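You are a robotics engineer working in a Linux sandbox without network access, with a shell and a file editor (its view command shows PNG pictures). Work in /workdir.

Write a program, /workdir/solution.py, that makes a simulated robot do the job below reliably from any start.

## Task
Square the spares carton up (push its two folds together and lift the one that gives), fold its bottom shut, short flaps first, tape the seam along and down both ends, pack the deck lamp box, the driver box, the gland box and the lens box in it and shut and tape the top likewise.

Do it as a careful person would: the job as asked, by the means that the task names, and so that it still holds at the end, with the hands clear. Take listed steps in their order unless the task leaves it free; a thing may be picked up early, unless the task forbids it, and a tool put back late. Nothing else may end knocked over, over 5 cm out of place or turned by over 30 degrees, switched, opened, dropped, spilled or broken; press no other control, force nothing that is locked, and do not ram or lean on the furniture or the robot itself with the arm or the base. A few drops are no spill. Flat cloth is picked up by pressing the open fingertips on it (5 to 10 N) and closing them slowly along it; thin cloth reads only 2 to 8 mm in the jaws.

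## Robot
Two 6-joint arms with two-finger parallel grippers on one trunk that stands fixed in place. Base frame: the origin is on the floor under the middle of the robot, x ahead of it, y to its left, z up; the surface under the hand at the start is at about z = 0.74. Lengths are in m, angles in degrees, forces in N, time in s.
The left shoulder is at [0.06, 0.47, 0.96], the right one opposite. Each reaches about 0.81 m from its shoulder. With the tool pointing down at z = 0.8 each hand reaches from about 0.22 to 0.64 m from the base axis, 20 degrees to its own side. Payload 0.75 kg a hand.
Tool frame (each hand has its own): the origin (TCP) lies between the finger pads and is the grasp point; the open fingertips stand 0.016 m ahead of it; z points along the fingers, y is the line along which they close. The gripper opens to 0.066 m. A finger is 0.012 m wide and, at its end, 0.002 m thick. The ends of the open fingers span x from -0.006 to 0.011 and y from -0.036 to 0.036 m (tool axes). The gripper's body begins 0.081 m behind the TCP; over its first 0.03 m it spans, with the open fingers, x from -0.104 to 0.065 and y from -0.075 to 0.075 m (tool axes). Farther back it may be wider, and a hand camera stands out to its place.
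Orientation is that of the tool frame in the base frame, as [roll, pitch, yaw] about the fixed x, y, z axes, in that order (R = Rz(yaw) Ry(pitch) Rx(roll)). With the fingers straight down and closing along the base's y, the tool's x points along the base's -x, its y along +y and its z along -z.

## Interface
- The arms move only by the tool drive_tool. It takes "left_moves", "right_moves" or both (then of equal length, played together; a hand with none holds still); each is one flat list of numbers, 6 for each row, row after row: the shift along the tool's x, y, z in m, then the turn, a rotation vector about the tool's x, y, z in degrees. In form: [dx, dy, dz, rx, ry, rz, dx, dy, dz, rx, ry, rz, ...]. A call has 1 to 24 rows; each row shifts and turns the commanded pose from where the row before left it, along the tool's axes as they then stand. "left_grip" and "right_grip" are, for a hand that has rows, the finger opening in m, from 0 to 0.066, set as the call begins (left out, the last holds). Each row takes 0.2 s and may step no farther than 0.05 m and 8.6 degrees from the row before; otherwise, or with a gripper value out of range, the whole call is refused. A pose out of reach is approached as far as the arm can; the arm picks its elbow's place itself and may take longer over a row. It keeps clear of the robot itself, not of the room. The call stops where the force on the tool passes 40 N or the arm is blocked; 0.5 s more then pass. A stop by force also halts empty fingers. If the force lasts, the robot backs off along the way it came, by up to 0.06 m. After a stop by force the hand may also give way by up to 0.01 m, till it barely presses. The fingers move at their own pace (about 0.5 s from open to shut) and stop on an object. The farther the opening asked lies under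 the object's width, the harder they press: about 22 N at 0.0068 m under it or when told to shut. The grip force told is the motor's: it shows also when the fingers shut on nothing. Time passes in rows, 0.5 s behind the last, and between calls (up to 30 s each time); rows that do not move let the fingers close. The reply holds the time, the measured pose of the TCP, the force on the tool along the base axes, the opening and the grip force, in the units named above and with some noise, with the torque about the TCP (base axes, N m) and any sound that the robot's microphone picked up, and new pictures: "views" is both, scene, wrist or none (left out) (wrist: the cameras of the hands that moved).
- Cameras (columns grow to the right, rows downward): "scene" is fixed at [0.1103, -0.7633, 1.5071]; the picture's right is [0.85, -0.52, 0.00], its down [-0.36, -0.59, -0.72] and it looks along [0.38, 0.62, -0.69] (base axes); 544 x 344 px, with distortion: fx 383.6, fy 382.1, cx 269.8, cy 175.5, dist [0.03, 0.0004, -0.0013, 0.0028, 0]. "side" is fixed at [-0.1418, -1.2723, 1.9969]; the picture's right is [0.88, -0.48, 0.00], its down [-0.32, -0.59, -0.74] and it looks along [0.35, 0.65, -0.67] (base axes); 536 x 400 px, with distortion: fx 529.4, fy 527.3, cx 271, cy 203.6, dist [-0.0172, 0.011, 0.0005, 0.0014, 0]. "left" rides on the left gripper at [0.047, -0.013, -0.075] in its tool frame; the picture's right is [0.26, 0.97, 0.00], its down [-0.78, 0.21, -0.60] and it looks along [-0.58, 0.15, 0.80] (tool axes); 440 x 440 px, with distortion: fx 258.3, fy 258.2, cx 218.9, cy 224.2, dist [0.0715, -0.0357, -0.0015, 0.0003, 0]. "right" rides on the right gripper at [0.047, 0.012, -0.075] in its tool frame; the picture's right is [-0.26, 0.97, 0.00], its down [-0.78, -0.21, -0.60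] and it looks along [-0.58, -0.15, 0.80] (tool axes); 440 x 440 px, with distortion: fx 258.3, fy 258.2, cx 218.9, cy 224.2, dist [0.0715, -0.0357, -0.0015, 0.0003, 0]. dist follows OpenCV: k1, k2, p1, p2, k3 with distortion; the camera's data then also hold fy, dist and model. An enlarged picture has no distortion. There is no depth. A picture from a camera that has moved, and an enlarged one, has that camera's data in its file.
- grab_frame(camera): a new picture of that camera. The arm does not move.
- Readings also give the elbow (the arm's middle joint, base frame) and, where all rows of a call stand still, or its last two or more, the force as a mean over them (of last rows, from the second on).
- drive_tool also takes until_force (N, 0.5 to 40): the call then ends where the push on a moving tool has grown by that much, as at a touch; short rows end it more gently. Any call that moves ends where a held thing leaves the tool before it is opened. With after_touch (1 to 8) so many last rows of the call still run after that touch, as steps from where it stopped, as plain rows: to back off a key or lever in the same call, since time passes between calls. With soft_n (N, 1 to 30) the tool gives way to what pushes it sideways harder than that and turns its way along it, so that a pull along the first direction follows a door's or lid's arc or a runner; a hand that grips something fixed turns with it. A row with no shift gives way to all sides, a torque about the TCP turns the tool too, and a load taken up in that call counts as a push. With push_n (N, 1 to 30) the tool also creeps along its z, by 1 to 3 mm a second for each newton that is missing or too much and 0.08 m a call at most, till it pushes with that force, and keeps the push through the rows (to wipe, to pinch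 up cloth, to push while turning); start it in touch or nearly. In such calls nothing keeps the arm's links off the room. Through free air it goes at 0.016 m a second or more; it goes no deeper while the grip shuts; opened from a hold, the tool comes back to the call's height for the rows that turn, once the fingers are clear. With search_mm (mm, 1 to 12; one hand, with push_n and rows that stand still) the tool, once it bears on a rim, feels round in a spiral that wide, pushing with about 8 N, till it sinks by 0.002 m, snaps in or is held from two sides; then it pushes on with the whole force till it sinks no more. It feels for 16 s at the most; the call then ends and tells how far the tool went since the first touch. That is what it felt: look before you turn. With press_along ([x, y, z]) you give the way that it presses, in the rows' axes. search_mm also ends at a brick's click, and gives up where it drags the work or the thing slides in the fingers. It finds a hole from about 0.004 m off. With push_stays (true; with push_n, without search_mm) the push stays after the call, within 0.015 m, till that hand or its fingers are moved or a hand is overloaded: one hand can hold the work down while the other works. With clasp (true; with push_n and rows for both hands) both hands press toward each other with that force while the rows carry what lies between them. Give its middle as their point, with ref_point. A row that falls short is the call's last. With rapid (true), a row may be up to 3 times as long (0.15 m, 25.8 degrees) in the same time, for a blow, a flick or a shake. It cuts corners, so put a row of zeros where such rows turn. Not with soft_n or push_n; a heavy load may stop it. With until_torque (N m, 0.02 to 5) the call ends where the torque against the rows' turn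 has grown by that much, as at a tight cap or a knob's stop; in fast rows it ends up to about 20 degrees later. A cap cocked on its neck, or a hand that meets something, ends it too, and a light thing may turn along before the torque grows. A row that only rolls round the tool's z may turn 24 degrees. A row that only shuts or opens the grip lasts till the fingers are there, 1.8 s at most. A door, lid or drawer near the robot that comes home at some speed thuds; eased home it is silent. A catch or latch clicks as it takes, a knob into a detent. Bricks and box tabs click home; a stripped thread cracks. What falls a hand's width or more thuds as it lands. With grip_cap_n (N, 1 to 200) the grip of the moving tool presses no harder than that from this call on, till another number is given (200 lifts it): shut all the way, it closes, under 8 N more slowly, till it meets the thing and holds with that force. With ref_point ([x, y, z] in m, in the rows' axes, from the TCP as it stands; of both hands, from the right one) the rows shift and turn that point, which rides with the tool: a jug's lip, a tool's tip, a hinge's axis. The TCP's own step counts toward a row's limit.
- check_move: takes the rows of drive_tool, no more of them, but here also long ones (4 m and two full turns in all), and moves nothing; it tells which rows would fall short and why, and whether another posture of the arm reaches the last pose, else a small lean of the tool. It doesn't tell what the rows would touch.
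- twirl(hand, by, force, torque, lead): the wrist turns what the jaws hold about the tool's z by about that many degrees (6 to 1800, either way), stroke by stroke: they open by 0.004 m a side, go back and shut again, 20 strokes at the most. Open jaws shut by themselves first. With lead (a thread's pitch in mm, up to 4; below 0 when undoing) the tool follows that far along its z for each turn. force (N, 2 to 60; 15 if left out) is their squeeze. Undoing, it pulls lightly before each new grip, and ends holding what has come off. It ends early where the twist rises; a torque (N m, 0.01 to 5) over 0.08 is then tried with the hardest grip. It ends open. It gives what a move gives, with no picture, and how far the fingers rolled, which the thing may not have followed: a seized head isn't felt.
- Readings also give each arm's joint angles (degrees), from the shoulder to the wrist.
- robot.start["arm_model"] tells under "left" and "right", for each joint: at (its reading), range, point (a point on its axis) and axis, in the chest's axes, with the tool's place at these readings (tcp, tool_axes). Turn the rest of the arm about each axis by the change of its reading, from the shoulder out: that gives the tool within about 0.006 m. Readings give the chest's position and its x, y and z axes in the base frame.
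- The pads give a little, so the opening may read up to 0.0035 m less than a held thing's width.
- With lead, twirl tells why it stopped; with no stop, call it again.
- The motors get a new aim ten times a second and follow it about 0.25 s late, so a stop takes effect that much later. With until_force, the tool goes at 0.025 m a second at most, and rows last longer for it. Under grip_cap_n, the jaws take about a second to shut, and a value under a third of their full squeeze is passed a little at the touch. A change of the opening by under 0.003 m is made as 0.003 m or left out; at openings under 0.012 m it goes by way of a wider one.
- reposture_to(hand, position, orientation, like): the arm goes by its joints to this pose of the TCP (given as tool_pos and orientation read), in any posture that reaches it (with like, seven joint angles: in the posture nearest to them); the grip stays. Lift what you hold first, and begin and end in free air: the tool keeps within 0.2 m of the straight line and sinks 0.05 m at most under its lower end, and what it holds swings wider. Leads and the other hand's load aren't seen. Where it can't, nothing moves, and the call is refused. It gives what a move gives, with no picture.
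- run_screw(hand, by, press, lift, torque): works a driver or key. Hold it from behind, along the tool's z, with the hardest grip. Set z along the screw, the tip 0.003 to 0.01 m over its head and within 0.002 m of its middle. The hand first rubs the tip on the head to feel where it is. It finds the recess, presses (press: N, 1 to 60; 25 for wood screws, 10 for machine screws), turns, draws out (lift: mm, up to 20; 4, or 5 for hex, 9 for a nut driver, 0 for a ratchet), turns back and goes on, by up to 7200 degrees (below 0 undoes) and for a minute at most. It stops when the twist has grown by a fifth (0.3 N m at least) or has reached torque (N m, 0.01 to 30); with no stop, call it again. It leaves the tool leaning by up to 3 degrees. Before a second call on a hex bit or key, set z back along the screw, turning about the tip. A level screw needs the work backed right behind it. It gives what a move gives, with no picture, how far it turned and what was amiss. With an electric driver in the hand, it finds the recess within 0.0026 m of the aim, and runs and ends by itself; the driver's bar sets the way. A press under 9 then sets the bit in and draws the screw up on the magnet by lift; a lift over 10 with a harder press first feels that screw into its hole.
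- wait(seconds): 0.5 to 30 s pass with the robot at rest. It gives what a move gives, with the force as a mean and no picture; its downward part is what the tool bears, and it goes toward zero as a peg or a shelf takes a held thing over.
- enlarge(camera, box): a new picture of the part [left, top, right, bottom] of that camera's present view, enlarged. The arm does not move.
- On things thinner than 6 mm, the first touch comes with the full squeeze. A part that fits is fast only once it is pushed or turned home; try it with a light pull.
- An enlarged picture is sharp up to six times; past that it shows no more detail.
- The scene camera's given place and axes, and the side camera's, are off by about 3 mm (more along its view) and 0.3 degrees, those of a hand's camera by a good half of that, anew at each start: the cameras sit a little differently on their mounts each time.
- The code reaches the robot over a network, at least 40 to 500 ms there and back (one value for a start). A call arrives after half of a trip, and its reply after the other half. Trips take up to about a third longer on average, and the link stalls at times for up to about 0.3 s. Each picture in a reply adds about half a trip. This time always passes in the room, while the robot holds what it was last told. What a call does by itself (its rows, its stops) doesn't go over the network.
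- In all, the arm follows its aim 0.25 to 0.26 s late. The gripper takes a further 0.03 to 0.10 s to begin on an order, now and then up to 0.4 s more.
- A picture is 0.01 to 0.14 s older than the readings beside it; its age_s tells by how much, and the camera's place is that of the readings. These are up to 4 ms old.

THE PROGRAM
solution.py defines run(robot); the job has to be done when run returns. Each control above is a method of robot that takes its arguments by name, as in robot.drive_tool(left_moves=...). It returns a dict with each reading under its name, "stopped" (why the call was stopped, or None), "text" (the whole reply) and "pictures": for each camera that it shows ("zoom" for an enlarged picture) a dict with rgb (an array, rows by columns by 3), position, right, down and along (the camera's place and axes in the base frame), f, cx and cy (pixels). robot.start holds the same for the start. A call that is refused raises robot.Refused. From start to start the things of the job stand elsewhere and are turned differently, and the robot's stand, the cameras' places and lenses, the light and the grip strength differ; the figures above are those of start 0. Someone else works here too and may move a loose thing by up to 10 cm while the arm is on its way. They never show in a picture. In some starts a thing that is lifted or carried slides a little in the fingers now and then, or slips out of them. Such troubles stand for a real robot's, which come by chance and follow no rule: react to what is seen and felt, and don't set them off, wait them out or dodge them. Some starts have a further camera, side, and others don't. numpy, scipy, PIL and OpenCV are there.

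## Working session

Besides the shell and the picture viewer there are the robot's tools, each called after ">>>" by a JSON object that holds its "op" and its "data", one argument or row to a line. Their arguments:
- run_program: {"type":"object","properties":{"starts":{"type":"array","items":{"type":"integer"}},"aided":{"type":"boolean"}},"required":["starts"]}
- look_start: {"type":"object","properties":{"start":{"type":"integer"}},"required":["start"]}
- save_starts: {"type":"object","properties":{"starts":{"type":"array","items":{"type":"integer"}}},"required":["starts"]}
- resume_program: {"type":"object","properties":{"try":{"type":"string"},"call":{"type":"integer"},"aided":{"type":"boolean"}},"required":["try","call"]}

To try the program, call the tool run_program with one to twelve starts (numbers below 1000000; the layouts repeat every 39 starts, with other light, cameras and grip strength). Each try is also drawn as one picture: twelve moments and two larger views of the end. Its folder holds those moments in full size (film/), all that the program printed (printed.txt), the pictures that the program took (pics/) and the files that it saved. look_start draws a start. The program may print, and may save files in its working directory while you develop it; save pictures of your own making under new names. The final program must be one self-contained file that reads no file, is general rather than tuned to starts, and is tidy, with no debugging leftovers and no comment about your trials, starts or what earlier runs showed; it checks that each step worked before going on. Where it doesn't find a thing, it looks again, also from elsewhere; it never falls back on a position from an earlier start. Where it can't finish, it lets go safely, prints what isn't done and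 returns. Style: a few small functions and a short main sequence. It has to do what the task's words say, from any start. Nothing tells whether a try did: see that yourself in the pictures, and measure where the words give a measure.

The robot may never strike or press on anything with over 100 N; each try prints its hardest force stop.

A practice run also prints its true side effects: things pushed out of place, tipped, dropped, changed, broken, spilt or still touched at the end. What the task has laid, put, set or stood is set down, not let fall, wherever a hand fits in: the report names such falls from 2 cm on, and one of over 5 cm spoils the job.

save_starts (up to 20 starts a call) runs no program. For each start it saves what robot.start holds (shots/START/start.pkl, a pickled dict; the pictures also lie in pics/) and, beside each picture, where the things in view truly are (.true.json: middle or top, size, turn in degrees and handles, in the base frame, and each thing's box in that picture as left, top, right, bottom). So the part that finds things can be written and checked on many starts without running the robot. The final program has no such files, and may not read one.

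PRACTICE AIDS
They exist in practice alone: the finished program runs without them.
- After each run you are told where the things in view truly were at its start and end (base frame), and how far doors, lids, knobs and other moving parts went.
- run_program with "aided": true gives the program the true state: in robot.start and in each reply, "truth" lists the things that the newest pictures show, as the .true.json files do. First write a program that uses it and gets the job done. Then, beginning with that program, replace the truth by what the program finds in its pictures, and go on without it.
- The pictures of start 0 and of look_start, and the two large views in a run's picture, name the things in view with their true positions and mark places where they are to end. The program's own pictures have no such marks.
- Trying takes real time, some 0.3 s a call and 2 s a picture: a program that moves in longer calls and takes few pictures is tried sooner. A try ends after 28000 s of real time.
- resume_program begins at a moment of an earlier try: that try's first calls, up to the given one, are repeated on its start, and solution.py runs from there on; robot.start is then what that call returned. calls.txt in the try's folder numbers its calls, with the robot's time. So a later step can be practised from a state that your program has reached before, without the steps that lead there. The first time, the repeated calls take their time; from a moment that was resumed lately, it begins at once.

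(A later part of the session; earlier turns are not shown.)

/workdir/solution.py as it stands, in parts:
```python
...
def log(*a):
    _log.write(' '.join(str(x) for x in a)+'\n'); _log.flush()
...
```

>>> {"op": "run_program", "data": {
  "starts": [13,26,17,38,7,0],
  "aided": true
}}

```text
start 13: the program ran to its end; ended at 236 s after 139 calls; force stops 0; side effects: none; picture: runs/074_start13/film.png
truly, at the start (base frame, m): spares carton middle [0.454, -0.168, 0.742], turned -104.0 degrees; deck lamp box middle [0.461, 0.046, 0.761], turned 52.0 degrees; spares carton inside top [0.411, -0.157, 0.818], turned -104.0 degrees; driver box middle [0.535, 0.142, 0.755], turned 24.0 degrees; gland box middle [0.43, 0.14, 0.756], turned -88.0 degrees; lens box middle [0.658, 0.187, 0.753], turned -123.0 degrees; spares carton back bottom flap middle [0.331, -0.291, 0.751], turned to 0.0 degrees (shut 90.0, open 0.0); spares carton back wall middle [0.417, -0.313, 0.751], turned to 178.0 degrees (shut 90.0, open 0.0); spares carton front bottom flap middle [0.368, -0.146, 0.742], turned to 0.0 degrees (shut 90.0, open 0.0); spares carton right wall middle [0.408, -0.347, 0.744], turned to 2.0 degrees (shut 90.0, open 0.0); spares carton left bottom flap middle [0.381, -0.113, 0.748], turned to 0.0 degrees (shut 90.0, open 0.0); spares carton left wall middle [0.463, -0.134, 0.748], turned to 2.0 degrees (shut 90.0, open 0.0); spares carton back top flap middle [0.503, -0.335, 0.751], turned to 0.0 degrees (shut 90.0, open 0.0); spares carton right top flap middle [0.49, -0.368, 0.744], turned to -0.0 degrees (shut 90.0, open 0.0); spares carton front top flap middle [0.54, -0.19, 0.742], turned to 0.0 degrees (shut 90.0, open 0.0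); spares carton left top flap middle [0.545, -0.155, 0.748], turned to 0.0 degrees (shut 90.0, open 0.0)
truly, at the end (base frame, m): spares carton middle [0.398, -0.022, 0.742], turned -93.0 degrees; deck lamp box middle [0.507, 0.289, 0.761], turned 0.0 degrees; spares carton inside top [0.354, -0.02, 0.818], turned -93.0 degrees; driver box middle [0.348, 0.289, 0.755], turned -90.0 degrees; gland box middle [0.427, 0.291, 0.756], turned -179.0 degrees; lens box middle [0.586, 0.291, 0.753], turned 90.0 degrees; spares carton back wall middle [0.39, -0.172, 0.751], turned to 178.0 degrees (shut 90.0, open 0.0); spares carton left wall middle [0.4, 0.013, 0.748], turned to 2.0 degrees (shut 90.0, open 0.0); spares carton back bottom flap middle [0.301, -0.167, 0.751], turned to 0.0 degrees (shut 90.0, open 0.0); spares carton back top flap middle [0.479, -0.177, 0.751], turned to 0.0 degrees (shut 90.0, open 0.0); spares carton front bottom flap middle [0.31, -0.017, 0.742], turned to 0.1 degrees (shut 90.0, open 0.0); spares carton right wall middle [0.388, -0.207, 0.744], turned to 2.0 degrees (shut 90.0, open 0.0); spares carton front top flap middle [0.487, -0.027, 0.742], turned to 0.1 degrees (shut 90.0, open 0.0); spares carton left bottom flap middle [0.316, 0.018, 0.748], turned to 0.0 degrees (shut 90.0, open 0.0); spares carton left top flap middle [0.485, 0.008, 0.748], turned to 0.0 degrees (shut 90.0, open 0.0); spares carton right bottom flap middle [0.303, -0.202, 0.744], turned to -0.0 degrees (shut 90.0, open 0.0)
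truly, parts that move: spares carton back bottom flap turns from 90 (shut) to 0 (open) degrees: 0 at the start, 0 to 0 on the way, 0 at the end; spares carton back wall turns from 90 (shut) to 0 (open) degrees: 178 at the start, 178 to 178 on the way, 178 at the end; spares carton front bottom flap turns from 90 (shut) to 0 (open) degrees: 0 at the start, 0 to 0.1 on the way, 0.1 at the end; spares carton right wall turns from 90 (shut) to 0 (open) degrees: 2 at the start, 2 to 2 on the way, 2 at the end; spares carton left bottom flap turns from 90 (shut) to 0 (open) degrees: 0 at the start, 0 to 0 on the way, 0 at the end; spares carton left wall turns from 90 (shut) to 0 (open) degrees: 2 at the start, 2 to 2 on the way, 2 at the end; spares carton back top flap turns from 90 (shut) to 0 (open) degrees: 0 at the start, 0 to 0 on the way, 0 at the end; spares carton right top flap turns from 90 (shut) to 0 (open) degrees: -0 at the start, -0 to -0 on the way, -0 at the end

start 26: the program ran to its end; ended at 724 s after 350 calls; force stops 5, the hardest at 44 N; side effects: none; picture: runs/074_start26/film.png
truly, at the start (base frame, m): spares carton middle [0.273, -0.207, 0.742], turned -85.0 degrees; deck lamp box middle [0.318, 0.05, 0.761], turned 29.0 degrees; spares carton inside top [0.228, -0.21, 0.818], turned -85.0 degrees; driver box middle [0.52, 0.09, 0.755], turned -2.0 degrees; gland box middle [0.232, 0.228, 0.756], turned -76.0 degrees; lens box middle [0.444, 0.016, 0.753], turned -167.0 degrees; leaflet middle [0.56, -0.253, 0.873], turned -97.0 degrees; spares carton back top flap middle [0.374, -0.349, 0.751], turned to 0.0 degrees (shut 90.0, open 0.0); spares carton front top flap middle [0.361, -0.199, 0.742], turned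 to 0.0 degrees (shut 90.0, open 0.0); spares carton back wall middle [0.285, -0.356, 0.751], turned to 178.0 degrees (shut 90.0, open 0.0); spares carton left top flap middle [0.355, -0.165, 0.748], turned to 0.0 degrees (shut 90.0, open 0.0); spares carton right top flap middle [0.373, -0.384, 0.744], turned to -0.0 degrees (shut 90.0, open 0.0); spares carton left wall middle [0.27, -0.172, 0.748], turned to 2.0 degrees (shut 90.0, open 0.0); spares carton back bottom flap middle [0.197, -0.363, 0.751], turned to 0.0 degrees (shut 90.0, open 0.0); spares carton front bottom flap middle [0.184, -0.214, 0.742], turned to 0.0 degrees (shut 90.0, open 0.0); spares carton left bottom flap middle [0.185, -0.179, 0.748], turned to 0.0 degrees (shut 90.0, open 0.0)
truly, at the end (base frame, m): spares carton middle [0.269, -0.017, 0.866], turned -104.0 degrees; deck lamp box middle [0.446, 0.286, 0.761], turned 1.0 degrees; spares carton inside top [0.344, -0.035, 0.911], turned -104.0 degrees; driver box middle [0.367, 0.284, 0.755], turned -89.0 degrees; gland box middle [0.289, 0.284, 0.756], turned 2.0 degrees; lens box middle [0.524, 0.285, 0.753], turned 91.0 degrees; spares carton right bottom flap middle [0.326, -0.107, 0.916], turned to 85.2 degrees (shut 90.0, open 0.0); spares carton front bottom flap middle [0.291, -0.023, 0.948], turned to 35.7 degrees (shut 90.0, open 0.0); spares carton right wall middle [0.318, -0.144, 0.866], turned to 89.8 degrees (shut 90.0, open 0.0); spares carton left bottom flap middle [0.361, 0.036, 0.916], turned to 86.5 degrees (shut 90.0, open 0.0); spares carton left wall middle [0.37, 0.073, 0.866], turned to 89.8 degrees (shut 90.0, open 0.0); spares carton back bottom flap middle [0.403, -0.05, 0.952], turned to 24.6 degrees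 (shut 90.0, open 0.0); spares carton right top flap middle [0.317, -0.144, 0.782], turned to -0.0 degrees (shut 90.0, open 0.0); spares carton back wall middle [0.418, -0.054, 0.866], turned to 90.2 degrees (shut 90.0, open 0.0); spares carton left top flap middle [0.37, 0.073, 0.782], turned to 0.0 degrees (shut 90.0, open 0.0); spares carton front top flap middle [0.27, -0.018, 0.778], turned to 0.9 degrees (shut 90.0, open 0.0)
truly, parts that move: spares carton back top flap turns from 90 (shut) to 0 (open) degrees: 0 at the start, -1.3 to 14.1 on the way, 1.5 at the end; spares carton front top flap turns from 90 (shut) to 0 (open) degrees: 0 at the start, -2.1 to 1.3 on the way, 0.9 at the end; spares carton back wall turns from 90 (shut) to 0 (open) degrees: 178 at the start, 45 to 178 on the way, 90.2 at the end; spares carton left top flap turns from 90 (shut) to 0 (open) degrees: 0 at the start, 0 to 0 on the way, 0 at the end; spares carton right top flap turns from 90 (shut) to 0 (open) degrees: -0 at the start, -0 to -0 on the way, -0 at the end; spares carton left wall turns from 90 (shut) to 0 (open) degrees: 2 at the start, 2 to 135 on the way, 89.8 at the end; spares carton back bottom flap turns from 90 (shut) to 0 (open) degrees: 0 at the start, 0 to 85.4 on the way, 24.6 at the end; spares carton front bottom flap turns from 90 (shut) to 0 (open) degrees: 0 at the start, 0 to 63.4 on the way, 35.7 at the end
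Broke off: a move was cut short (stopped in row 4 (right hand): the force on the tool passed its limit at 40 N (the readings are from after the stop); the commanded pose is now the measured one).
Broke off: a move was cut short (stopped in row 3 (right hand): the force on the tool passed its limit at 44 N (the readings are from after the stop); the commanded pose is now the measured one).
Broke off: a move was cut short (stopped in row 6 (left hand): the held thing left the tool; the commanded pose is now the measured one).
Broke off: a move was cut short (stopped in row 10 (left hand): the force on the tool passed its limit at 40 N (the readings are from after the stop); the commanded pose is now the measured one).
Broke off: a move was cut short (stopped in row 11 (left hand): the force on the tool passed its limit at 40 N (the readings are from after the stop); the commanded pose is now the measured one).
Broke off: a move was cut short (stopped in row 9 (left hand): the force on the tool passed its limit at 40 N (the readings are from after the stop); the commanded pose is now the measured one).

start 17: the program ran to its end; ended at 261 s after 138 calls; force stops 0; side effects: none; picture: runs/074_start17/film.png
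truly, at the start (base frame, m): deck lamp box middle [0.369, -0.009, 0.761], turned -2.0 degrees; spares carton inside top [0.349, -0.25, 0.818], turned -120.0 degrees; driver box middle [0.225, 0.043, 0.755], turned 113.0 degrees; gland box middle [0.235, 0.212, 0.756], turned -87.0 degrees; lens box middle [0.412, -0.08, 0.753], turned -174.0 degrees; spares carton back wall middle [0.313, -0.402, 0.751], turned to 178.0 degrees (shut 90.0, open 0.0); spares carton back top flap middle [0.391, -0.446, 0.751], turned to 0.0 degrees (shut 90.0, open 0.0); spares carton right wall middle [0.296, -0.432, 0.744], turned to 2.0 degrees (shut 90.0, open 0.0); spares carton back bottom flap middle [0.236, -0.358, 0.751], turned to 0.0 degrees (shut 90.0, open 0.0); spares carton left bottom flap middle [0.332, -0.199, 0.748], turned to 0.0 degrees (shut 90.0, open 0.0); spares carton front bottom flap middle [0.311, -0.228, 0.742], turned to 0.0 degrees (shut 90.0, open 0.0); spares carton front top flap middle [0.465, -0.316, 0.742], turned to 0.0 degrees (shut 90.0, open 0.0); spares carton left wall middle [0.406, -0.241, 0.748], turned to 2.0 degrees (shut 90.0, open 0.0); spares carton left top flap middle [0.479, -0.284, 0.748], turned to 0.0 degrees (shut 90.0, open 0.0); red tape gun middle [0.438, -0.633, 0.769], turned 10.0 degrees; leaflet middle [0.659, -0.187, 0.873], turned -83.0 degrees
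truly, at the end (base frame, m): deck lamp box middle [0.365, 0.283, 0.761], turned 0.0 degrees; spares carton inside top [0.282, -0.031, 0.818], turned -91.0 degrees; driver box middle [0.447, 0.285, 0.755], turned 90.0 degrees; gland box middle [0.286, 0.281, 0.756], turned 0.0 degrees; lens box middle [0.526, 0.282, 0.753], turned 90.0 degrees; spares carton back bottom flap middle [0.235, -0.18, 0.751], turned to 0.0 degrees (shut 90.0, open 0.0); spares carton right bottom flap middle [0.238, -0.215, 0.744], turned to -0.0 degrees (shut 90.0, open 0.0); spares carton back wall middle [0.324, -0.181, 0.751], turned to 178.0 degrees (shut 90.0, open 0.0); spares carton right wall middle [0.323, -0.217, 0.744], turned to 2.0 degrees (shut 90.0, open 0.0); spares carton front bottom flap middle [0.238, -0.03, 0.742], turned to 0.1 degrees (shut 90.0, open 0.0); spares carton left bottom flap middle [0.242, 0.005, 0.748], turned to 0.0 degrees (shut 90.0, open 0.0); spares carton back top flap middle [0.413, -0.183, 0.751], turned to 0.0 degrees (shut 90.0, open 0.0); spares carton left wall middle [0.327, 0.004, 0.748], turned to 2.0 degrees (shut 90.0, open 0.0); spares carton front top flap middle [0.415, -0.033, 0.742], turned to 0.1 degrees (shut 90.0, open 0.0); spares carton left top flap middle [0.412, 0.002, 0.748], turned to 0.0 degrees (shut 90.0, open 0.0); leaflet middle [0.659, -0.187, 0.873], turned -83.0 degrees
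truly, parts that move: spares carton back wall turns from 90 (shut) to 0 (open) degrees: 178 at the start, 178 to 178 on the way, 178 at the end; spares carton back top flap turns from 90 (shut) to 0 (open) degrees: 0 at the start, 0 to 0 on the way, 0 at the end; spares carton right wall turns from 90 (shut) to 0 (open) degrees: 2 at the start, 2 to 2 on the way, 2 at the end; spares carton back bottom flap turns from 90 (shut) to 0 (open) degrees: 0 at the start, 0 to 0 on the way, 0 at the end; spares carton left bottom flap turns from 90 (shut) to 0 (open) degrees: 0 at the start, 0 to 0 on the way, 0 at the end; spares carton front bottom flap turns from 90 (shut) to 0 (open) degrees: 0 at the start, 0 to 0.1 on the way, 0.1 at the end; spares carton front top flap turns from 90 (shut) to 0 (open) degrees: 0 at the start, 0 to 0.1 on the way, 0.1 at the end; spares carton left wall turns from 90 (shut) to 0 (open) degrees: 2 at the start, 2 to 2 on the way, 2 at the end
Broke off: a move was cut short (stopped in row 4 (left hand): the held thing left the tool; the commanded pose is now the measured one).
Broke off: a move was cut short (stopped in row 3 (left hand): the held thing left the tool; the commanded pose is now the measured one).
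Broke off: a move was cut short (out of reach).

start 38: the program ran to its end; ended at 257 s after 179 calls; force stops 0; side effects: none; picture: runs/074_start38/film.png
truly, at the start (base frame, m): spares carton middle [0.396, -0.298, 0.742], turned -109.0 degrees; deck lamp box middle [0.509, -0.122, 0.761], turned -151.0 degrees; spares carton inside top [0.354, -0.283, 0.818], turned -109.0 degrees; driver box middle [0.353, 0.03, 0.755], turned -166.0 degrees; gland box middle [0.22, 0.06, 0.756], turned -149.0 degrees; lens box middle [0.546, -0.049, 0.753], turned -3.0 degrees; spares carton back top flap middle [0.431, -0.468, 0.751], turned to 0.0 degrees (shut 90.0, open 0.0); spares carton back wall middle [0.347, -0.439, 0.751], turned to 178.0 degrees (shut 90.0, open 0.0); spares carton front top flap middle [0.48, -0.327, 0.742], turned to 0.0 degrees (shut 90.0, open 0.0); spares carton left top flap middle [0.487, -0.292, 0.748], turned to 0.0 degrees (shut 90.0, open 0.0); leaflet middle [0.714, -0.35, 0.873], turned -90.0 degrees; red tape gun middle [0.354, -0.686, 0.769], turned 10.0 degrees; spares carton left wall middle [0.407, -0.264, 0.748], turned to 2.0 degrees (shut 90.0, open 0.0); spares carton back bottom flap middle [0.263, -0.41, 0.751], turned to 0.0 degrees (shut 90.0, open 0.0); spares carton left bottom flap middle [0.327, -0.237, 0.748], turned to 0.0 degrees (shut 90.0, open 0.0); spares carton front bottom flap middle [0.312, -0.269, 0.742], turned to 0.0 degrees (shut 90.0, open 0.0)
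truly, at the end (base frame, m): spares carton middle [0.341, -0.031, 0.742], turned -98.0 degrees; deck lamp box middle [0.455, 0.285, 0.761], turned -179.0 degrees; spares carton inside top [0.296, -0.025, 0.818], turned -98.0 degrees; driver box middle [0.287, 0.288, 0.755], turned 91.0 degrees; gland box middle [0.191, 0.064, 0.756], turned -170.0 degrees; lens box middle [0.37, 0.287, 0.753], turned -89.0 degrees; spares carton back wall middle [0.321, -0.179, 0.751], turned to 178.0 degrees (shut 90.0, open 0.0); spares carton left wall middle [0.345, 0.004, 0.748], turned to 2.0 degrees (shut 90.0, open 0.0); spares carton front bottom flap middle [0.252, -0.019, 0.742], turned to 0.1 degrees (shut 90.0, open 0.0); spares carton front top flap middle [0.429, -0.042, 0.742], turned to 0.1 degrees (shut 90.0, open 0.0); spares carton back bottom flap middle [0.233, -0.168, 0.751], turned to 0.0 degrees (shut 90.0, open 0.0); spares carton back top flap middle [0.409, -0.191, 0.751], turned to 0.0 degrees (shut 90.0, open 0.0); spares carton left bottom flap middle [0.261, 0.015, 0.748], turned to 0.0 degrees (shut 90.0, open 0.0); spares carton left top flap middle [0.429, -0.007, 0.748], turned to 0.0 degrees (shut 90.0, open 0.0)
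truly, parts that move: spares carton back top flap turns from 90 (shut) to 0 (open) degrees: 0 at the start, 0 to 0 on the way, 0 at the end; spares carton back wall turns from 90 (shut) to 0 (open) degrees: 178 at the start, 178 to 178 on the way, 178 at the end; spares carton front top flap turns from 90 (shut) to 0 (open) degrees: 0 at the start, 0 to 0.1 on the way, 0.1 at the end; spares carton left top flap turns from 90 (shut) to 0 (open) degrees: 0 at the start, 0 to 0 on the way, 0 at the end; spares carton left wall turns from 90 (shut) to 0 (open) degrees: 2 at the start, 2 to 2 on the way, 2 at the end; spares carton back bottom flap turns from 90 (shut) to 0 (open) degrees: 0 at the start, 0 to 0 on the way, 0 at the end; spares carton left bottom flap turns from 90 (shut) to 0 (open) degrees: 0 at the start, 0 to 0 on the way, 0 at the end; spares carton front bottom flap turns from 90 (shut) to 0 (open) degrees: 0 at the start, 0 to 0.1 on the way, 0.1 at the end
Broke off: a move was cut short (out of reach).

start 7: the program ran to its end; ended at 335 s after 193 calls; force stops 0; side effects: none; picture: runs/074_start7/film.png
truly, at the start (base frame, m): spares carton middle [0.497, -0.298, 0.742], turned -75.0 degrees; deck lamp box middle [0.387, -0.071, 0.761], turned -25.0 degrees; spares carton inside top [0.454, -0.309, 0.818], turned -75.0 degrees; driver box middle [0.601, 0.068, 0.755], turned 116.0 degrees; gland box middle [0.497, 0.003, 0.756], turned -151.0 degrees; lens box middle [0.612, -0.073, 0.753], turned -120.0 degrees; spares carton left bottom flap middle [0.406, -0.286, 0.748], turned to 0.0 degrees (shut 90.0, open 0.0); spares carton front bottom flap middle [0.411, -0.321, 0.742], turned to 0.0 degrees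 (shut 90.0, open 0.0); spares carton left wall middle [0.488, -0.264, 0.748], turned to 2.0 degrees (shut 90.0, open 0.0); spares carton back bottom flap middle [0.45, -0.466, 0.751], turned to 0.0 degrees (shut 90.0, open 0.0); spares carton right bottom flap middle [0.463, -0.499, 0.744], turned to -0.0 degrees (shut 90.0, open 0.0); spares carton back wall middle [0.536, -0.443, 0.751], turned to 178.0 degrees (shut 90.0, open 0.0); spares carton left top flap middle [0.57, -0.242, 0.748], turned to 0.0 degrees (shut 90.0, open 0.0); spares carton right wall middle [0.545, -0.477, 0.744], turned to 2.0 degrees (shut 90.0, open 0.0); spares carton front top flap middle [0.583, -0.275, 0.742], turned to 0.0 degrees (shut 90.0, open 0.0); spares carton back top flap middle [0.621, -0.42, 0.751], turned to 0.0 degrees (shut 90.0, open 0.0)
truly, at the end (base frame, m): spares carton middle [0.373, 0.0, 0.742], turned -92.0 degrees; deck lamp box middle [0.461, 0.281, 0.761], turned -91.0 degrees; spares carton inside top [0.328, 0.001, 0.818], turned -92.0 degrees; driver box middle [0.302, 0.284, 0.755], turned 90.0 degrees; gland box middle [0.384, 0.287, 0.756], turned 180.0 degrees; lens box middle [0.544, 0.279, 0.753], turned -90.0 degrees; spares carton back bottom flap middle [0.279, -0.147, 0.751], turned to 0.0 degrees (shut 90.0, open 0.0); spares carton right bottom flap middle [0.282, -0.182, 0.744], turned to 0.0 degrees (shut 90.0, open 0.0); spares carton back wall middle [0.368, -0.15, 0.751], turned to 178.0 degrees (shut 90.0, open 0.0); spares carton right wall middle [0.367, -0.185, 0.744], turned to 2.0 degrees (shut 90.0, open 0.0); spares carton left bottom flap middle [0.289, 0.038, 0.748], turned to 0.0 degrees (shut 90.0, open 0.0); spares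 carton right top flap middle [0.452, -0.188, 0.744], turned to -0.0 degrees (shut 90.0, open 0.0); spares carton back top flap middle [0.457, -0.153, 0.751], turned to -0.4 degrees (shut 90.0, open 0.0); spares carton front bottom flap middle [0.284, 0.003, 0.742], turned to 0.1 degrees (shut 90.0, open 0.0); spares carton left wall middle [0.374, 0.035, 0.748], turned to 2.0 degrees (shut 90.0, open 0.0); spares carton left top flap middle [0.459, 0.032, 0.748], turned to 0.0 degrees (shut 90.0, open 0.0)
truly, parts that move: spares carton left bottom flap turns from 90 (shut) to 0 (open) degrees: 0 at the start, 0 to 0 on the way, 0 at the end; spares carton front bottom flap turns from 90 (shut) to 0 (open) degrees: 0 at the start, 0 to 0.1 on the way, 0.1 at the end; spares carton left wall turns from 90 (shut) to 0 (open) degrees: 2 at the start, 2 to 2 on the way, 2 at the end; spares carton back bottom flap turns from 90 (shut) to 0 (open) degrees: 0 at the start, 0 to 0 on the way, 0 at the end; spares carton right bottom flap turns from 90 (shut) to 0 (open) degrees: -0 at the start, -0 to -0 on the way, 0 at the end; spares carton back wall turns from 90 (shut) to 0 (open) degrees: 178 at the start, 178 to 178 on the way, 178 at the end; spares carton left top flap turns from 90 (shut) to 0 (open) degrees: 0 at the start, 0 to 0 on the way, 0 at the end; spares carton right wall turns from 90 (shut) to 0 (open) degrees: 2 at the start, 2 to 2 on the way, 2 at the end
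Broke off: a move was cut short (stopped in row 4 (right hand): the arm was blocked (hand on the other arm); the commanded pose is now the measured one).

start 0: the program ran to its end; ended at 724 s after 417 calls; force stops 0; side effects: none; picture: runs/074_start0/film.png
truly, at the start (base frame, m): spares carton middle [0.434, -0.234, 0.742], turned -100.0 degrees; deck lamp box middle [0.365, -0.034, 0.761], turned -167.0 degrees; spares carton inside top [0.39, -0.227, 0.818], turned -100.0 degrees; driver box middle [0.467, -0.026, 0.755], turned -89.0 degrees; gland box middle [0.399, 0.186, 0.756], turned -107.0 degrees; lens box middle [0.571, 0.065, 0.753], turned -167.0 degrees; spares carton left bottom flap middle [0.356, -0.185, 0.748], turned to 0.0 degrees (shut 90.0, open 0.0); spares carton front bottom flap middle [0.346, -0.219, 0.742], turned to 0.0 degrees (shut 90.0, open 0.0); spares carton left wall middle [0.439, -0.2, 0.748], turned to 2.0 degrees (shut 90.0, open 0.0); spares carton back bottom flap middle [0.321, -0.367, 0.751], turned to 0.0 degrees (shut 90.0, open 0.0); spares carton back wall middle [0.409, -0.382, 0.751], turned to 178.0 degrees (shut 90.0, open 0.0); spares carton right bottom flap middle [0.319, -0.402, 0.744], turned to -0.0 degrees (shut 90.0, open 0.0); spares carton left top flap middle [0.523, -0.214, 0.748], turned to 0.0 degrees (shut 90.0, open 0.0); spares carton front top flap middle [0.521, -0.249, 0.742], turned to 0.0 degrees (shut 90.0, open 0.0); spares carton right wall middle [0.403, -0.417, 0.744], turned to 2.0 degrees (shut 90.0, open 0.0); spares carton back top flap middle [0.496, -0.397, 0.751], turned to 0.0 degrees (shut 90.0, open 0.0)
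truly, at the end (base frame, m): spares carton middle [0.249, 0.011, 0.866], turned -56.0 degrees; deck lamp box middle [0.458, 0.291, 0.761], turned -180.0 degrees; spares carton inside top [0.313, 0.054, 0.911], turned -56.0 degrees; driver box middle [0.378, 0.294, 0.755], turned -90.0 degrees; gland box middle [0.299, 0.292, 0.756], turned 180.0 degrees; lens box middle [0.54, 0.295, 0.753], turned 90.0 degrees; spares carton left bottom flap middle [0.272, 0.113, 0.913], turned to 90.0 degrees (shut 90.0, open 0.0); spares carton left wall middle [0.252, 0.145, 0.866], turned to 88.6 degrees (shut 90.0, open 0.0); spares carton front bottom flap middle [0.281, 0.032, 0.917], turned to 90.3 degrees (shut 90.0, open 0.0); spares carton right bottom flap middle [0.355, -0.009, 0.913], turned to 90.0 degrees (shut 90.0, open 0.0); spares carton back bottom flap middle [0.347, 0.072, 0.917], turned to 90.3 degrees (shut 90.0, open 0.0); spares carton right wall middle [0.376, -0.041, 0.866], turned to 88.6 degrees (shut 90.0, open 0.0); spares carton left top flap middle [0.252, 0.145, 0.782], turned to 0.0 degrees (shut 90.0, open 0.0); spares carton back wall middle [0.378, 0.093, 0.866], turned to 91.4 degrees (shut 90.0, open 0.0); spares carton front top flap middle [0.249, 0.011, 0.778], turned to -0.3 degrees (shut 90.0, open 0.0); spares carton right top flap middle [0.376, -0.041, 0.782], turned to 0.1 degrees (shut 90.0, open 0.0)
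truly, parts that move: spares carton left bottom flap turns from 90 (shut) to 0 (open) degrees: 0 at the start, -10.9 to 146.7 on the way, 90 at the end; spares carton front bottom flap turns from 90 (shut) to 0 (open) degrees: 0 at the start, 0 to 90.3 on the way, 90.3 at the end; spares carton left wall turns from 90 (shut) to 0 (open) degrees: 2 at the start, 2 to 135 on the way, 88.6 at the end; spares carton back bottom flap turns from 90 (shut) to 0 (open) degrees: 0 at the start, 0 to 90.4 on the way, 90.3 at the end; spares carton back wall turns from 90 (shut) to 0 (open) degrees: 178 at the start, 45 to 178 on the way, 91.4 at the end; spares carton right bottom flap turns from 90 (shut) to 0 (open) degrees: -0 at the start, -11.7 to 141.5 on the way, 90 at the end; spares carton left top flap turns from 90 (shut) to 0 (open) degrees: 0 at the start, 0 to 0 on the way, 0 at the end; spares carton front top flap turns from 90 (shut) to 0 (open) degrees: 0 at the start, -1.2 to 0.8 on the way, -0.3 at the end
Broke off: a place is out of the right arm's reach.
Broke off: a place is out of the right arm's reach.
Broke off: a place is out of the right arm's reach.
```

```bash
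cd /workdir; cat > dev/l.sh <<'E'
#!/bin/bash
# l.sh run start [from-pattern]
f=/workdir/runs/$1_start$2/log.txt; sed -n "/${3:-==}/,\$p" $f | grep -v "heard: rip" | awk '/box#/{ if ($0 ~ /NONE/ || $0 !~ /q0\.[89]|q1\./ || $0 ~ /err \[-?[0-9][0-9][0-9]?,-?[0-9][0-9]/) print; next} {print}' | sed 's/File "solution.py", line [0-9]*, in //g; s/(the readings are.*one//; s/the commanded pose is now the measured one//' | cut -c1-230
E
chmod +x dev/l.sh; for s in 13 17 38 7; do echo "--- $s"; dev/l.sh 074 $s; done
```

```text
--- 13
== s_cal after call 0 t 0.0
  flat [448,-173] err [-6,-5] -0.5
== s_park after call 31 t 54.5
  edge 0.300
  box#35 lens  NONE [0.658, 0.187, 0.753]
  box#35 deck  [453,47] 129 q0.63 err [-8,1] -13 t0
  box#35 glan  [429,137] 2 q0.79 err [-1,-3] 0 t0
 >#37 t64 park driver box
 >#46 t81 park gland box
 >#55 t98 park deck lamp box
 >#67 t116 park lens box
  box#74 deck  NONE [0.507, 0.289, 0.761]
  box#74 glan  NONE [0.427, 0.291, 0.756]
  box#74 driv  NONE [0.348, 0.289, 0.755]
 >#76 t132 park lens box
  box#88 lens  NONE [0.586, 0.291, 0.753]
  box#88 deck  NONE [0.507, 0.289, 0.761]
  box#88 glan  NONE [0.427, 0.291, 0.756]
  box#88 driv  NONE [0.348, 0.289, 0.755]
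  box#90 lens  [580,290] 90 q0.76 err [-6,-1] 0 t0
  box#90 deck  [500,289] 184 q0.73 err [-7,0] 4 t0
== open_up after call 90 t 158.2
  flat#93 [450,-174] 75.4 q0.97 err [-4,-6] -0.6
 >#93 t163 drag_flat
  flat#100 [405,-37] 78.2 q1.00 err [0,-6] -0.8
 >#100 t174 drag_flat
  flat#107 [404,-34] 80.5 q1.00 err [-1,-7] -0.5
 >#107 t185 drag_flat
  flat#114 [404,-32] 81.6 q0.99 err [-1,-6] -0.4
 >#114 t196 drag_flat
  flat#121 [402,-30] 83.6 q0.99 err [0,-6] -0.4
 >#121 t207 drag_flat
  flat#128 [399,-30] 84.5 q1.00 err [-1,-6] -0.5
 >#128 t217 drag_flat
  flat#135 [399,-30] 85.0 q1.00 err [-1,-7] -1.0
 >#135 t228 drag_flat
s open_up <run_path>.Failed: the carton couldn't be squared up 
--- 17
== s_cal after call 0 t 0.0
  flat [393,-270] err [5,2] 0.1
== s_park after call 31 t 55.4
  edge 0.176
  box#35 lens  [412,-75] 187 q0.72 err [0,5] 1 t0
  box#35 deck  [369,0] 84 q0.75 err [0,9] -4 t0
  box#35 driv  [227,48] 113 q0.73 err [2,5] -0 t0
 >#35 t61 park gland box
 >#46 t83 park deck lamp box
 >#55 t100 park driver box
  box#62 lens  [414,-77] 7 q0.79 err [2,3] 1 t0
 >#62 t116 park driver box
  box#69 lens  [414,-77] 6 q0.79 err [2,3] 0 t0
 >#69 t134 park driver box
#75 L[363,78,851] e[0,0,0] F[0,0,-2] w0 stopped in row 4 (left hand): the held thing left the tool;  |  c[0.388,-0.272,0.742] y-120 t0
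  CLEAR a move was cut short (stopped in row 4 (left hand): the held thing left the tool; )
 >#82 t157 park driver box
 >#91 t174 park lens box
  box#98 deck  NONE [0.365, 0.283, 0.761]
  box#98 driv  NONE [0.447, 0.285, 0.755]
 >#100 t192 park lens box
#105 L[425,57,854] e[0,0,0] F[-1,0,-2] w0 stopped in row 3 (left hand): the held thing left the tool;  | 
  CLEAR a move was cut short (stopped in row 3 (left hand): the held thing left the tool; )
   ! leeway left -360
  box#111 lens  [426,40] 12 q0.79 err [0,3] -1 t0
  box#111 deck  NONE [0.365, 0.283, 0.761]
  box#111 driv  NONE [0.447, 0.285, 0.755]
 >#113 t214 park lens box
  box#125 lens  NONE [0.526, 0.282, 0.753]
  box#125 deck  NONE [0.365, 0.283, 0.761]
  box#125 driv  NONE [0.447, 0.285, 0.755]
== open_up after call 127 t 239.2
  flat#130 [392,-272] 60.1 q0.96 err [4,0] 0.1
 >#130 t244 drag_flat
   ! #134 right hand out of reach, approached as far as the arm can: row 3 (row 3: the arm would meet the other arm; short by 0.004 m and 0.0 degrees)
  CLEAR a move was cut short (out of reach)
   ! leeway left -360
#138 jump R[267,-220,959] e[0,0,0] F[-3,-4,0] stopped (right hand): the arm was blocked;  | 
s open_up <lambda> _ see_flat views_from_both_sides look_at travel reposture swing swing check <run_path>.Failed: a move was cut short (stopped (right hand): the arm was blocked; the commanded pose is now  
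--- 38
== s_cal after call 0 t 0.0
  flat [394,-298] err [-2,0] -0.7
== s_park after call 31 t 49.4
  edge 0.176
  box#35 glan  NONE [0.22, 0.06, 0.756]
  box#37 glan  NONE [0.22, 0.06, 0.756]
  box#39 glan  NONE [0.22, 0.06, 0.756]
  box#41 glan  NONE [0.22, 0.06, 0.756]
  box#43 glan  NONE [0.22, 0.06, 0.756]
  box#45 glan  NONE [0.22, 0.06, 0.756]
  box#47 glan  NONE [0.22, 0.06, 0.756]
 >#47 t68 park driver box
 >#56 t83 park lens box
  box#62 glan  NONE [0.22, 0.06, 0.756]
  box#64 glan  NONE [0.22, 0.06, 0.756]
  box#66 glan  NONE [0.22, 0.06, 0.756]
  box#68 glan  NONE [0.22, 0.06, 0.756]
  box#70 glan  NONE [0.22, 0.06, 0.756]
  box#72 glan  NONE [0.22, 0.06, 0.756]
  box#74 glan  NONE [0.22, 0.06, 0.756]
 >#74 t109 park lens box
 >#84 t125 park deck lamp box
  box#90 lens  NONE [0.37, 0.287, 0.753]
  box#90 glan  NONE [0.22, 0.06, 0.756]
  box#92 glan  NONE [0.22, 0.06, 0.756]
  box#94 glan  NONE [0.22, 0.06, 0.756]
  box#96 glan  NONE [0.22, 0.06, 0.756]
  box#98 glan  NONE [0.22, 0.06, 0.756]
  box#100 glan  NONE [0.22, 0.06, 0.756]
  box#102 glan  NONE [0.22, 0.06, 0.756]
 >#102 t151 park deck lamp box
  box#113 lens  NONE [0.37, 0.287, 0.753]
  box#113 deck  NONE [0.455, 0.285, 0.761]
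  box#113 glan  NONE [0.22, 0.06, 0.756]
  box#115 glan  NONE [0.22, 0.06, 0.756]
  box#117 glan  NONE [0.22, 0.06, 0.756]
  box#119 glan  NONE [0.22, 0.06, 0.756]
  box#121 glan  NONE [0.22, 0.06, 0.756]
  box#123 glan  NONE [0.22, 0.06, 0.756]
  box#125 glan  NONE [0.22, 0.06, 0.756]
== open_up after call 125 t 181.7
  flat#129 [395,-302] 70.1 q0.99 err [-1,-4] -0.9
 >#129 t187 drag_flat
   ! #133 right hand out of reach, approached as far as the arm can: row 2 (row 2: the arm would meet the other arm; short by 0.014 m and 1.0 degrees)
  CLEAR a move was cut short (out of reach)
   ! leeway left -360
   ! #136 right hand out of reach, approached as far as the arm can: row 1 (row 1: the arm would meet the other arm; short by 0.012 m and 1.0 degrees)
  flat#140 [352,-53] 60.6 q0.96 err [-1,-2] -0.4
 >#140 t203 drag_flat
  flat#147 [348,-31] 77.1 q0.98 err [0,-3] -0.9
 >#147 t214 drag_flat
  flat#154 [344,-36] 77.3 q0.94 err [0,-4] -0.7
 >#154 t223 drag_flat
  flat#161 [344,-32] 80.0 q0.97 err [0,-3] -1.0
 >#161 t232 drag_flat
  flat#168 [342,-32] 80.4 q0.96 err [0,-3] -0.6
 >#168 t241 drag_flat
  flat#175 [342,-31] 81.4 q0.96 err [0,-3] -0.6
 >#175 t250 drag_flat
s open_up <run_path>.Failed: the carton couldn't be squared up 
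--- 7
== s_cal after call 0 t 0.0
  flat [497,-293] err [0,5] 0.3
== s_park after call 31 t 48.2
  edge 0.248
  box#35 lens  [610,-65] 62 q0.79 err [-2,8] 2 t0
  box#35 glan  [496,3] 120 q0.75 err [-1,0] 1 t0
 >#35 t53 park driver box
 >#46 t71 park gland box
 >#57 t87 park deck lamp box
 >#68 t103 park lens box
  box#74 deck  NONE [0.461, 0.281, 0.761]
  box#74 glan  NONE [0.384, 0.287, 0.756]
 >#76 t118 park lens box
  box#83 deck  NONE [0.461, 0.281, 0.761]
  box#83 glan  NONE [0.384, 0.287, 0.756]
 >#85 t136 park lens box
  box#97 lens  NONE [0.544, 0.279, 0.753]
  box#97 deck  NONE [0.461, 0.281, 0.761]
  box#97 glan  NONE [0.384, 0.287, 0.756]
  box#99 lens  [539,285] 91 q0.78 err [-5,6] 1 t0
  box#99 deck  NONE [0.461, 0.281, 0.761]
  box#101 deck  NONE [0.461, 0.281, 0.761]
  box#103 deck  [459,287] 182 q0.68 err [-2,6] 3 t0
== open_up after call 103 t 161.5
  flat#107 [497,-293] 105.4 q0.99 err [0,5] 0.4
 >#107 t167 drag_flat
#111 R[353,-108,788] e[0,0,0] F[2,2,0] stopped in row 4 (right hand): the arm was blocked (hand on the other arm);  |  c[0.373,-0.033,0.742] y-91 t0
  CLEAR a move was cut short (stopped in row 4 (right hand): the arm was blocked (hand on the other arm); )
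   ! leeway left -360
   ! #114 right hand out of reach, approached as far as the arm can: row 7 (row 7: the arm would meet the other arm; short by 0.009 m and 0.0 degrees)
#114 R[345,-128,833] e[0,0,0] F[3,3,0] stopped in row 8 (right hand): the arm was blocked (hand on the other arm);  |  c[0.373,-0.033,0.742] y-91 t0
  flat#118 [373,-31] 89.4 q1.00 err [0,2] 0.4
 >#118 t185 square_up
  carton#131 0 [376,-13] 88.5 -89 q0.90 err [2,81] 0.8 | 
  flat#134 [377,-17] 88.4 q1.00 err [0,2] 0.4
 >#134 t218 drag_flat
  flat#141 [371,-25] 89.6 q1.00 err [0,2] 0.6
 >#141 t227 square_up
  carton#154 0 [372,-8] 88.9 -89 q0.90 err [1,81] 0.7 | 
  flat#157 [373,-13] 88.8 q1.00 err [0,1] 0.8
 >#157 t261 drag_flat
  flat#164 [369,-22] 90.3 q1.00 err [0,2] 0.3
 >#164 t270 square_up
  carton#177 0 [369,-6] 89.8 -89 q0.88 err [0,81] 0.6 | 
  flat#180 [371,-11] 89.7 q1.00 err [0,2] 0.7
 >#180 t303 square_up
  carton#193 0 [372,6] 88.9 -89 q0.90 err [1,81] 0.8 | 
s open_up <run_path>.Failed: the carton couldn't be squared up 
```

```bash
cd /workdir; for s in 26 0; do echo "--- $s"; dev/l.sh 074 $s open_up; done
```

```text
--- 26
== open_up after call 77 t 147.7
  flat#88 [298,-208] 92.5 q0.78 err [25,-1] -2.5
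 >#88 t163 drag_flat
#91 R[305,-263,768] e[0,0,0] F[4,4,4] stopped in row 4 (right hand): the force on the tool passed its limit at 40 N  |  c[0.28,-0.199,0.742] y-86 t0
  CLEAR a move was cut short (stopped in row 4 (right hand): the force on the tool passed its limit at 40 N )
   ! leeway left -360
  flat#98 [284,-199] 93.1 q0.84 err [6,2] -0.9
 >#98 t180 drag_flat
  flat#105 [332,-30] 89.2 q1.00 err [6,1] -0.8
 >#105 t192 square_up
#108 L[334,108,760] e[0,0,0] F[-1,1,1] R[323,-296,765] e[0,0,0] F[-2,2,7] stopped in row 3 (right hand): the force on the tool passed its limit at 44 N  |  c[0.326,-0.031,0.742] y-90 t0
  CLEAR a move was cut short (stopped in row 3 (right hand): the force on the tool passed its limit at 44 N )
   ! #112 right hand out of reach, approached as far as the arm can: row 1 (row 1: the arm would meet the robot's body; short by 0.013 m and 1.0 degrees)
  carton#116 0 [332,-27] 89.3 -87 q0.82 err [24,164] 4.6 | 
  flat#119 [331,-31] 89.2 q1.00 err [5,0] -0.8
 >#119 t216 square_up
  carton#132 0 [340,-25] 88.7 -2 q0.92 err [9,3] -0.5 | rw 88
== turn_over after call 132 t 251.0
 >#132 t251 tumble
  carton#145 1 [342,-48] 88.0 [10  3 -1 -1] q0.89 err [7,-2] -0.5 | rw 89
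== bring after call 145 t 284.1
 >#145 t284 slide
  carton#154 1 [313,-125] 112.0 [6 3 0 0] q0.89 err [7,-1] -0.3 | rw 90
== fold_shut after call 154 t 301.1
 >#154 t301 fold_short_flaps
  carton#164 1 [314,-125] 112.2 [85 85 -2 -1] q0.87 err [7,0] -0.2 | lbf 87 rbf 84 rw 90
 >#164 t326 fold_long_flaps
  carton#184 1 [337,-113] 112.7 [82 85 46 36] q0.86 err [5,0] -0.7 | bbf 48 fbf 34 lbf 87 rbf 87 rw 90
== tape after call 184 t 360.0
 >#184 t360 take_gun
  gun#186  [414,-575] 8 q0.84 err [7,0] -0
  gun#188 hover [409,-573] 8 q0.73 err [2,2] -0
 >#192 t386 lay_tape
  held#198 [-43,-18,-9] el99 q0.60 true [-43,-16,-9] el100 [-3,1,-3] w21.9
#220 L[347,-71,973] e[0,0,0] F[2,-4,0] w3 stopped in row 6 (left hand): the held thing left the tool;  | bbf 7 fbf 33 lbf 87 rbf 85 rw 90 c[0.201,-0.113,0.877] y-78 t92
  CLEAR a move was cut short (stopped in row 6 (left hand): the held thing left the tool; )
  nudges -127/-46, -124/-46, -121/-46, -118/-46, -115/-46, -112/-46, -109/-46, -106/-46, -103/-46, -100/-46, -104/7 w22.6, -104/-3 w22.9, -104/-17 w22.9, -104/-32 w22.9
   ! swing off [-1.  0. -1.  5.  1. -6.]
  carton#237 1 [301,-38] 81.0 [85 85 22 32] q0.86 err [6,1] -0.8 | bbf 24 fbf 33 lbf 87 rbf 84 rw 89
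  taped False [0.71 1.   0.  ]
 >#237 t474 take_gun
  gun#239  [433,-573] 6 q0.87 err [8,1] -1
  gun#241 hover [426,-572] 7 q0.64 err [1,2] -0
 >#246 t502 lay_tape
  held#252 [-74,-18,-7] el94 q0.41 true [-41,-19,-10] el97 [20,14,-28] w21.9
#255 L[323,-22,993] e[0,0,0] F[-1,2,5] stopped in row 10 (left hand): the force on the tool passed its limit at 40 N  | bbf 24 btf 10 fbf 38 lbf 86 rbf 87 rw 91 c[0.234,-0.036,0.867] y-98 t91
  CLEAR a move was cut short (stopped in row 10 (left hand): the force on the tool passed its limit at 40 N )
  nudges 
  carton#271 1 [318,-31] 77.1 [85 85 22 35] q0.85 err [8,0] -0.2 | bbf 24 fbf 34 lbf 87 rbf 85 rw 89
  taped False [0.95 0.   0.  ]
 >#271 t557 take_gun
  gun#273  [419,-575] 6 q0.86 err [7,1] 0
  gun#275 hover [414,-574] 6 q0.73 err [2,2] 0
 >#280 t586 lay_tape
  held#286 [-44,-18,-8] el94 q0.43 true [-40,-19,-10] el97 [1,9,-4] w21.9
#289 L[342,-15,994] e[0,0,0] F[-2,3,5] stopped in row 11 (left hand): the force on the tool passed its limit at 40 N  | bbf 25 btf 12 fbf 39 lbf 86 rbf 87 rw 91 c[0.252,-0.023,0.868] y-102 t91
  CLEAR a move was cut short (stopped in row 11 (left hand): the force on the tool passed its limit at 40 N )
  nudges 
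  carton#305 1 [333,-27] 75.7 [85 85 22 36] q0.85 err [8,1] -0.4 | bbf 24 btf 2 fbf 35 lbf 87 rbf 85 rw 89
  taped False [0.95 0.   0.  ]
 >#305 t641 take_gun
  gun#307  [420,-576] 7 q0.87 err [7,1] -0
  gun#309 hover [415,-575] 7 q0.69 err [2,2] -0
 >#313 t668 lay_tape
  held#319 [-73,-18,-7] el96 q0.47 true [-40,-19,-10] el99 [22,11,-26] w21.9
#322 L[357,-11,993] e[0,0,0] F[-4,4,4] stopped in row 9 (left hand): the force on the tool passed its limit at 40 N  | bbf 26 btf 14 fbf 40 lbf 86 rbf 87 rw 91 c[0.267,-0.017,0.867] y-104 t91
  CLEAR a move was cut short (stopped in row 9 (left hand): the force on the tool passed its limit at 40 N )
  nudges 
   ! swing off [-1.  0. -0.  5.  0. -5.]
  carton#338 1 [353,-36] 76.1 [85 85 24 35] q0.87 err [9,0] -0.4 | bbf 25 fbf 36 lbf 86 rbf 85 rw 90
  taped False [1. 0. 0.]
s tape <run_path>.Failed: the seam couldn't be taped 
--- 0
== open_up after call 86 t 131.6
  flat#89 [440,-241] 79.8 q0.98 err [6,-7] -0.2
 >#89 t135 drag_flat
  flat#96 [384,-33] 84.6 q1.00 err [12,-6] -0.4
 >#96 t147 drag_flat
  flat#103 [379,-31] 86.5 q1.00 err [12,-6] -0.5
 >#103 t156 square_up
  carton#116 0 [383,-25] 86.1 -3 q0.97 err [12,-2] -0.0 | rw 87
== turn_over after call 116 t 186.4
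 >#116 t186 tumble
  carton#129 1 [381,-52] 90.1 [ 8 -1 -2  0] q0.93 err [10,-7] -0.1 | rw 90
== bring after call 129 t 215.5
 >#129 t216 slide
  carton#138 1 [356,-111] 118.1 [ 5  4  0 -1] q0.89 err [12,-6] -0.6 | rw 90
== fold_shut after call 138 t 230.1
 >#138 t230 fold_short_flaps
  carton#148 1 [358,-115] 117.9 [85 85 -2 -2] q0.91 err [12,-6] -0.7 | lbf 87 rbf 84 rw 89
 >#148 t252 fold_long_flaps
  carton#168 1 [363,-110] 117.8 [85 85 45 44] q0.89 err [11,-4] -0.7 | bbf 47 fbf 44 lbf 87 rbf 87 rw 90
== tape after call 168 t 280.3
 >#168 t280 take_gun
  gun#170  [464,-644] 19 q0.89 err [4,-5] -1
  gun#172 hover NONE q0.35 [0.46, -0.639, 0.769]
 >#177 t300 lay_tape
  held#184 [-41,-18,-6] el83 q0.57 true [-43,-10,-7] el84 [-9,4,-4] w22.0
  held#189 [-72,-18,-9] el102 q0.46 true [-41,-10,-7] el97 [8,-27,-23] w22.0
  ends heard: snap, rip, rip
  nudges -127/-46, -124/-46, -121/-46, -118/-46, -115/-46, -112/-46r, -104/7, -104/-6r, -104/-12, -104/-26, -50/-40, -50/-53, -50/-66, -50/-80, 30/-97 w24.6, 30/-102 w24.9, 30/-113 w24.9, 30/-123 w24.9, 100/-13, 94/-13, 88/-13r, 8
  carton#245 1 [310,50] 121.2 [88 85 90 90] q0.89 err [9,-4] -0.8 | bbf 90 fbf 90 lbf 90 rbf 90 rw 89
  taped False [0.76 0.   1.  ]
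 >#245 t423 take_gun
  gun#247  [477,-637] 19 q0.87 err [4,-4] -0
  gun#249 hover [476,-636] 19 q0.57 err [3,-3] -0
 >#253 t443 lay_tape
  held#260 [-45,-18,-6] el86 q0.66 true [-44,-10,-8] el87 [-7,5,-7] w22.0
   ! leeway right -360
  CLEAR a place is out of the right arm's reach
  nudges -127/-46, -124/-46, -121/-46, -118/-46, -115/-46, -112/-46r, -104/5, -104/-6
  carton#296 1 [316,47] 122.3 [88 88 90 90] q0.87 err [12,-7] -0.7 | bbf 90 fbf 90 lbf 90 rbf 90 rw 89
  taped False [1.   0.   0.12]
 >#296 t522 take_gun
  gun#298  [464,-640] 19 q0.87 err [4,-4] -1
  gun#300 hover [456,-642] 19 q0.58 err [-4,-6] -1
 >#305 t543 lay_tape
  held#312 [-49,-18,-6] el104 q0.66 true [-50,-10,-7] el104 [-8,-1,-6] w21.8
   ! leeway right -360
  CLEAR a place is out of the right arm's reach
  nudges -127/-46, -124/-46, -121/-46, -118/-46, -115/-46, -112/-46, -109/-46r, -104/6r, -104/-4
  carton#350 1 [322,48] 123.1 [88 88 90 90] q0.91 err [12,-6] -0.7 | bbf 90 fbf 90 lbf 90 rbf 90 rw 89
  taped False [1. 0. 0.]
 >#350 t624 take_gun
  gun#352  [474,-639] 19 q0.88 err [4,-5] -1
  gun#354 hover [466,-641] 19 q0.58 err [-4,-7] -1
 >#359 t644 lay_tape
  held#365 [-49,-18,-7] el100 q0.71 true [-49,-10,-8] el99 [-7,-1,-5] w21.8
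   ! leeway right -360
  CLEAR a place is out of the right arm's reach
  nudges -127/-46, -124/-46, -121/-46, -118/-46, -115/-46, -112/-46r, -104/5r, -104/-6
  carton#402 1 [326,47] 123.1 [88 88 90 90] q0.91 err [12,-5] -0.6 | bbf 90 fbf 90 lbf 90 rbf 90 rw 89
  taped False [1. 0. 0.]
s tape <run_path>.Failed: the seam couldn't be taped 
```

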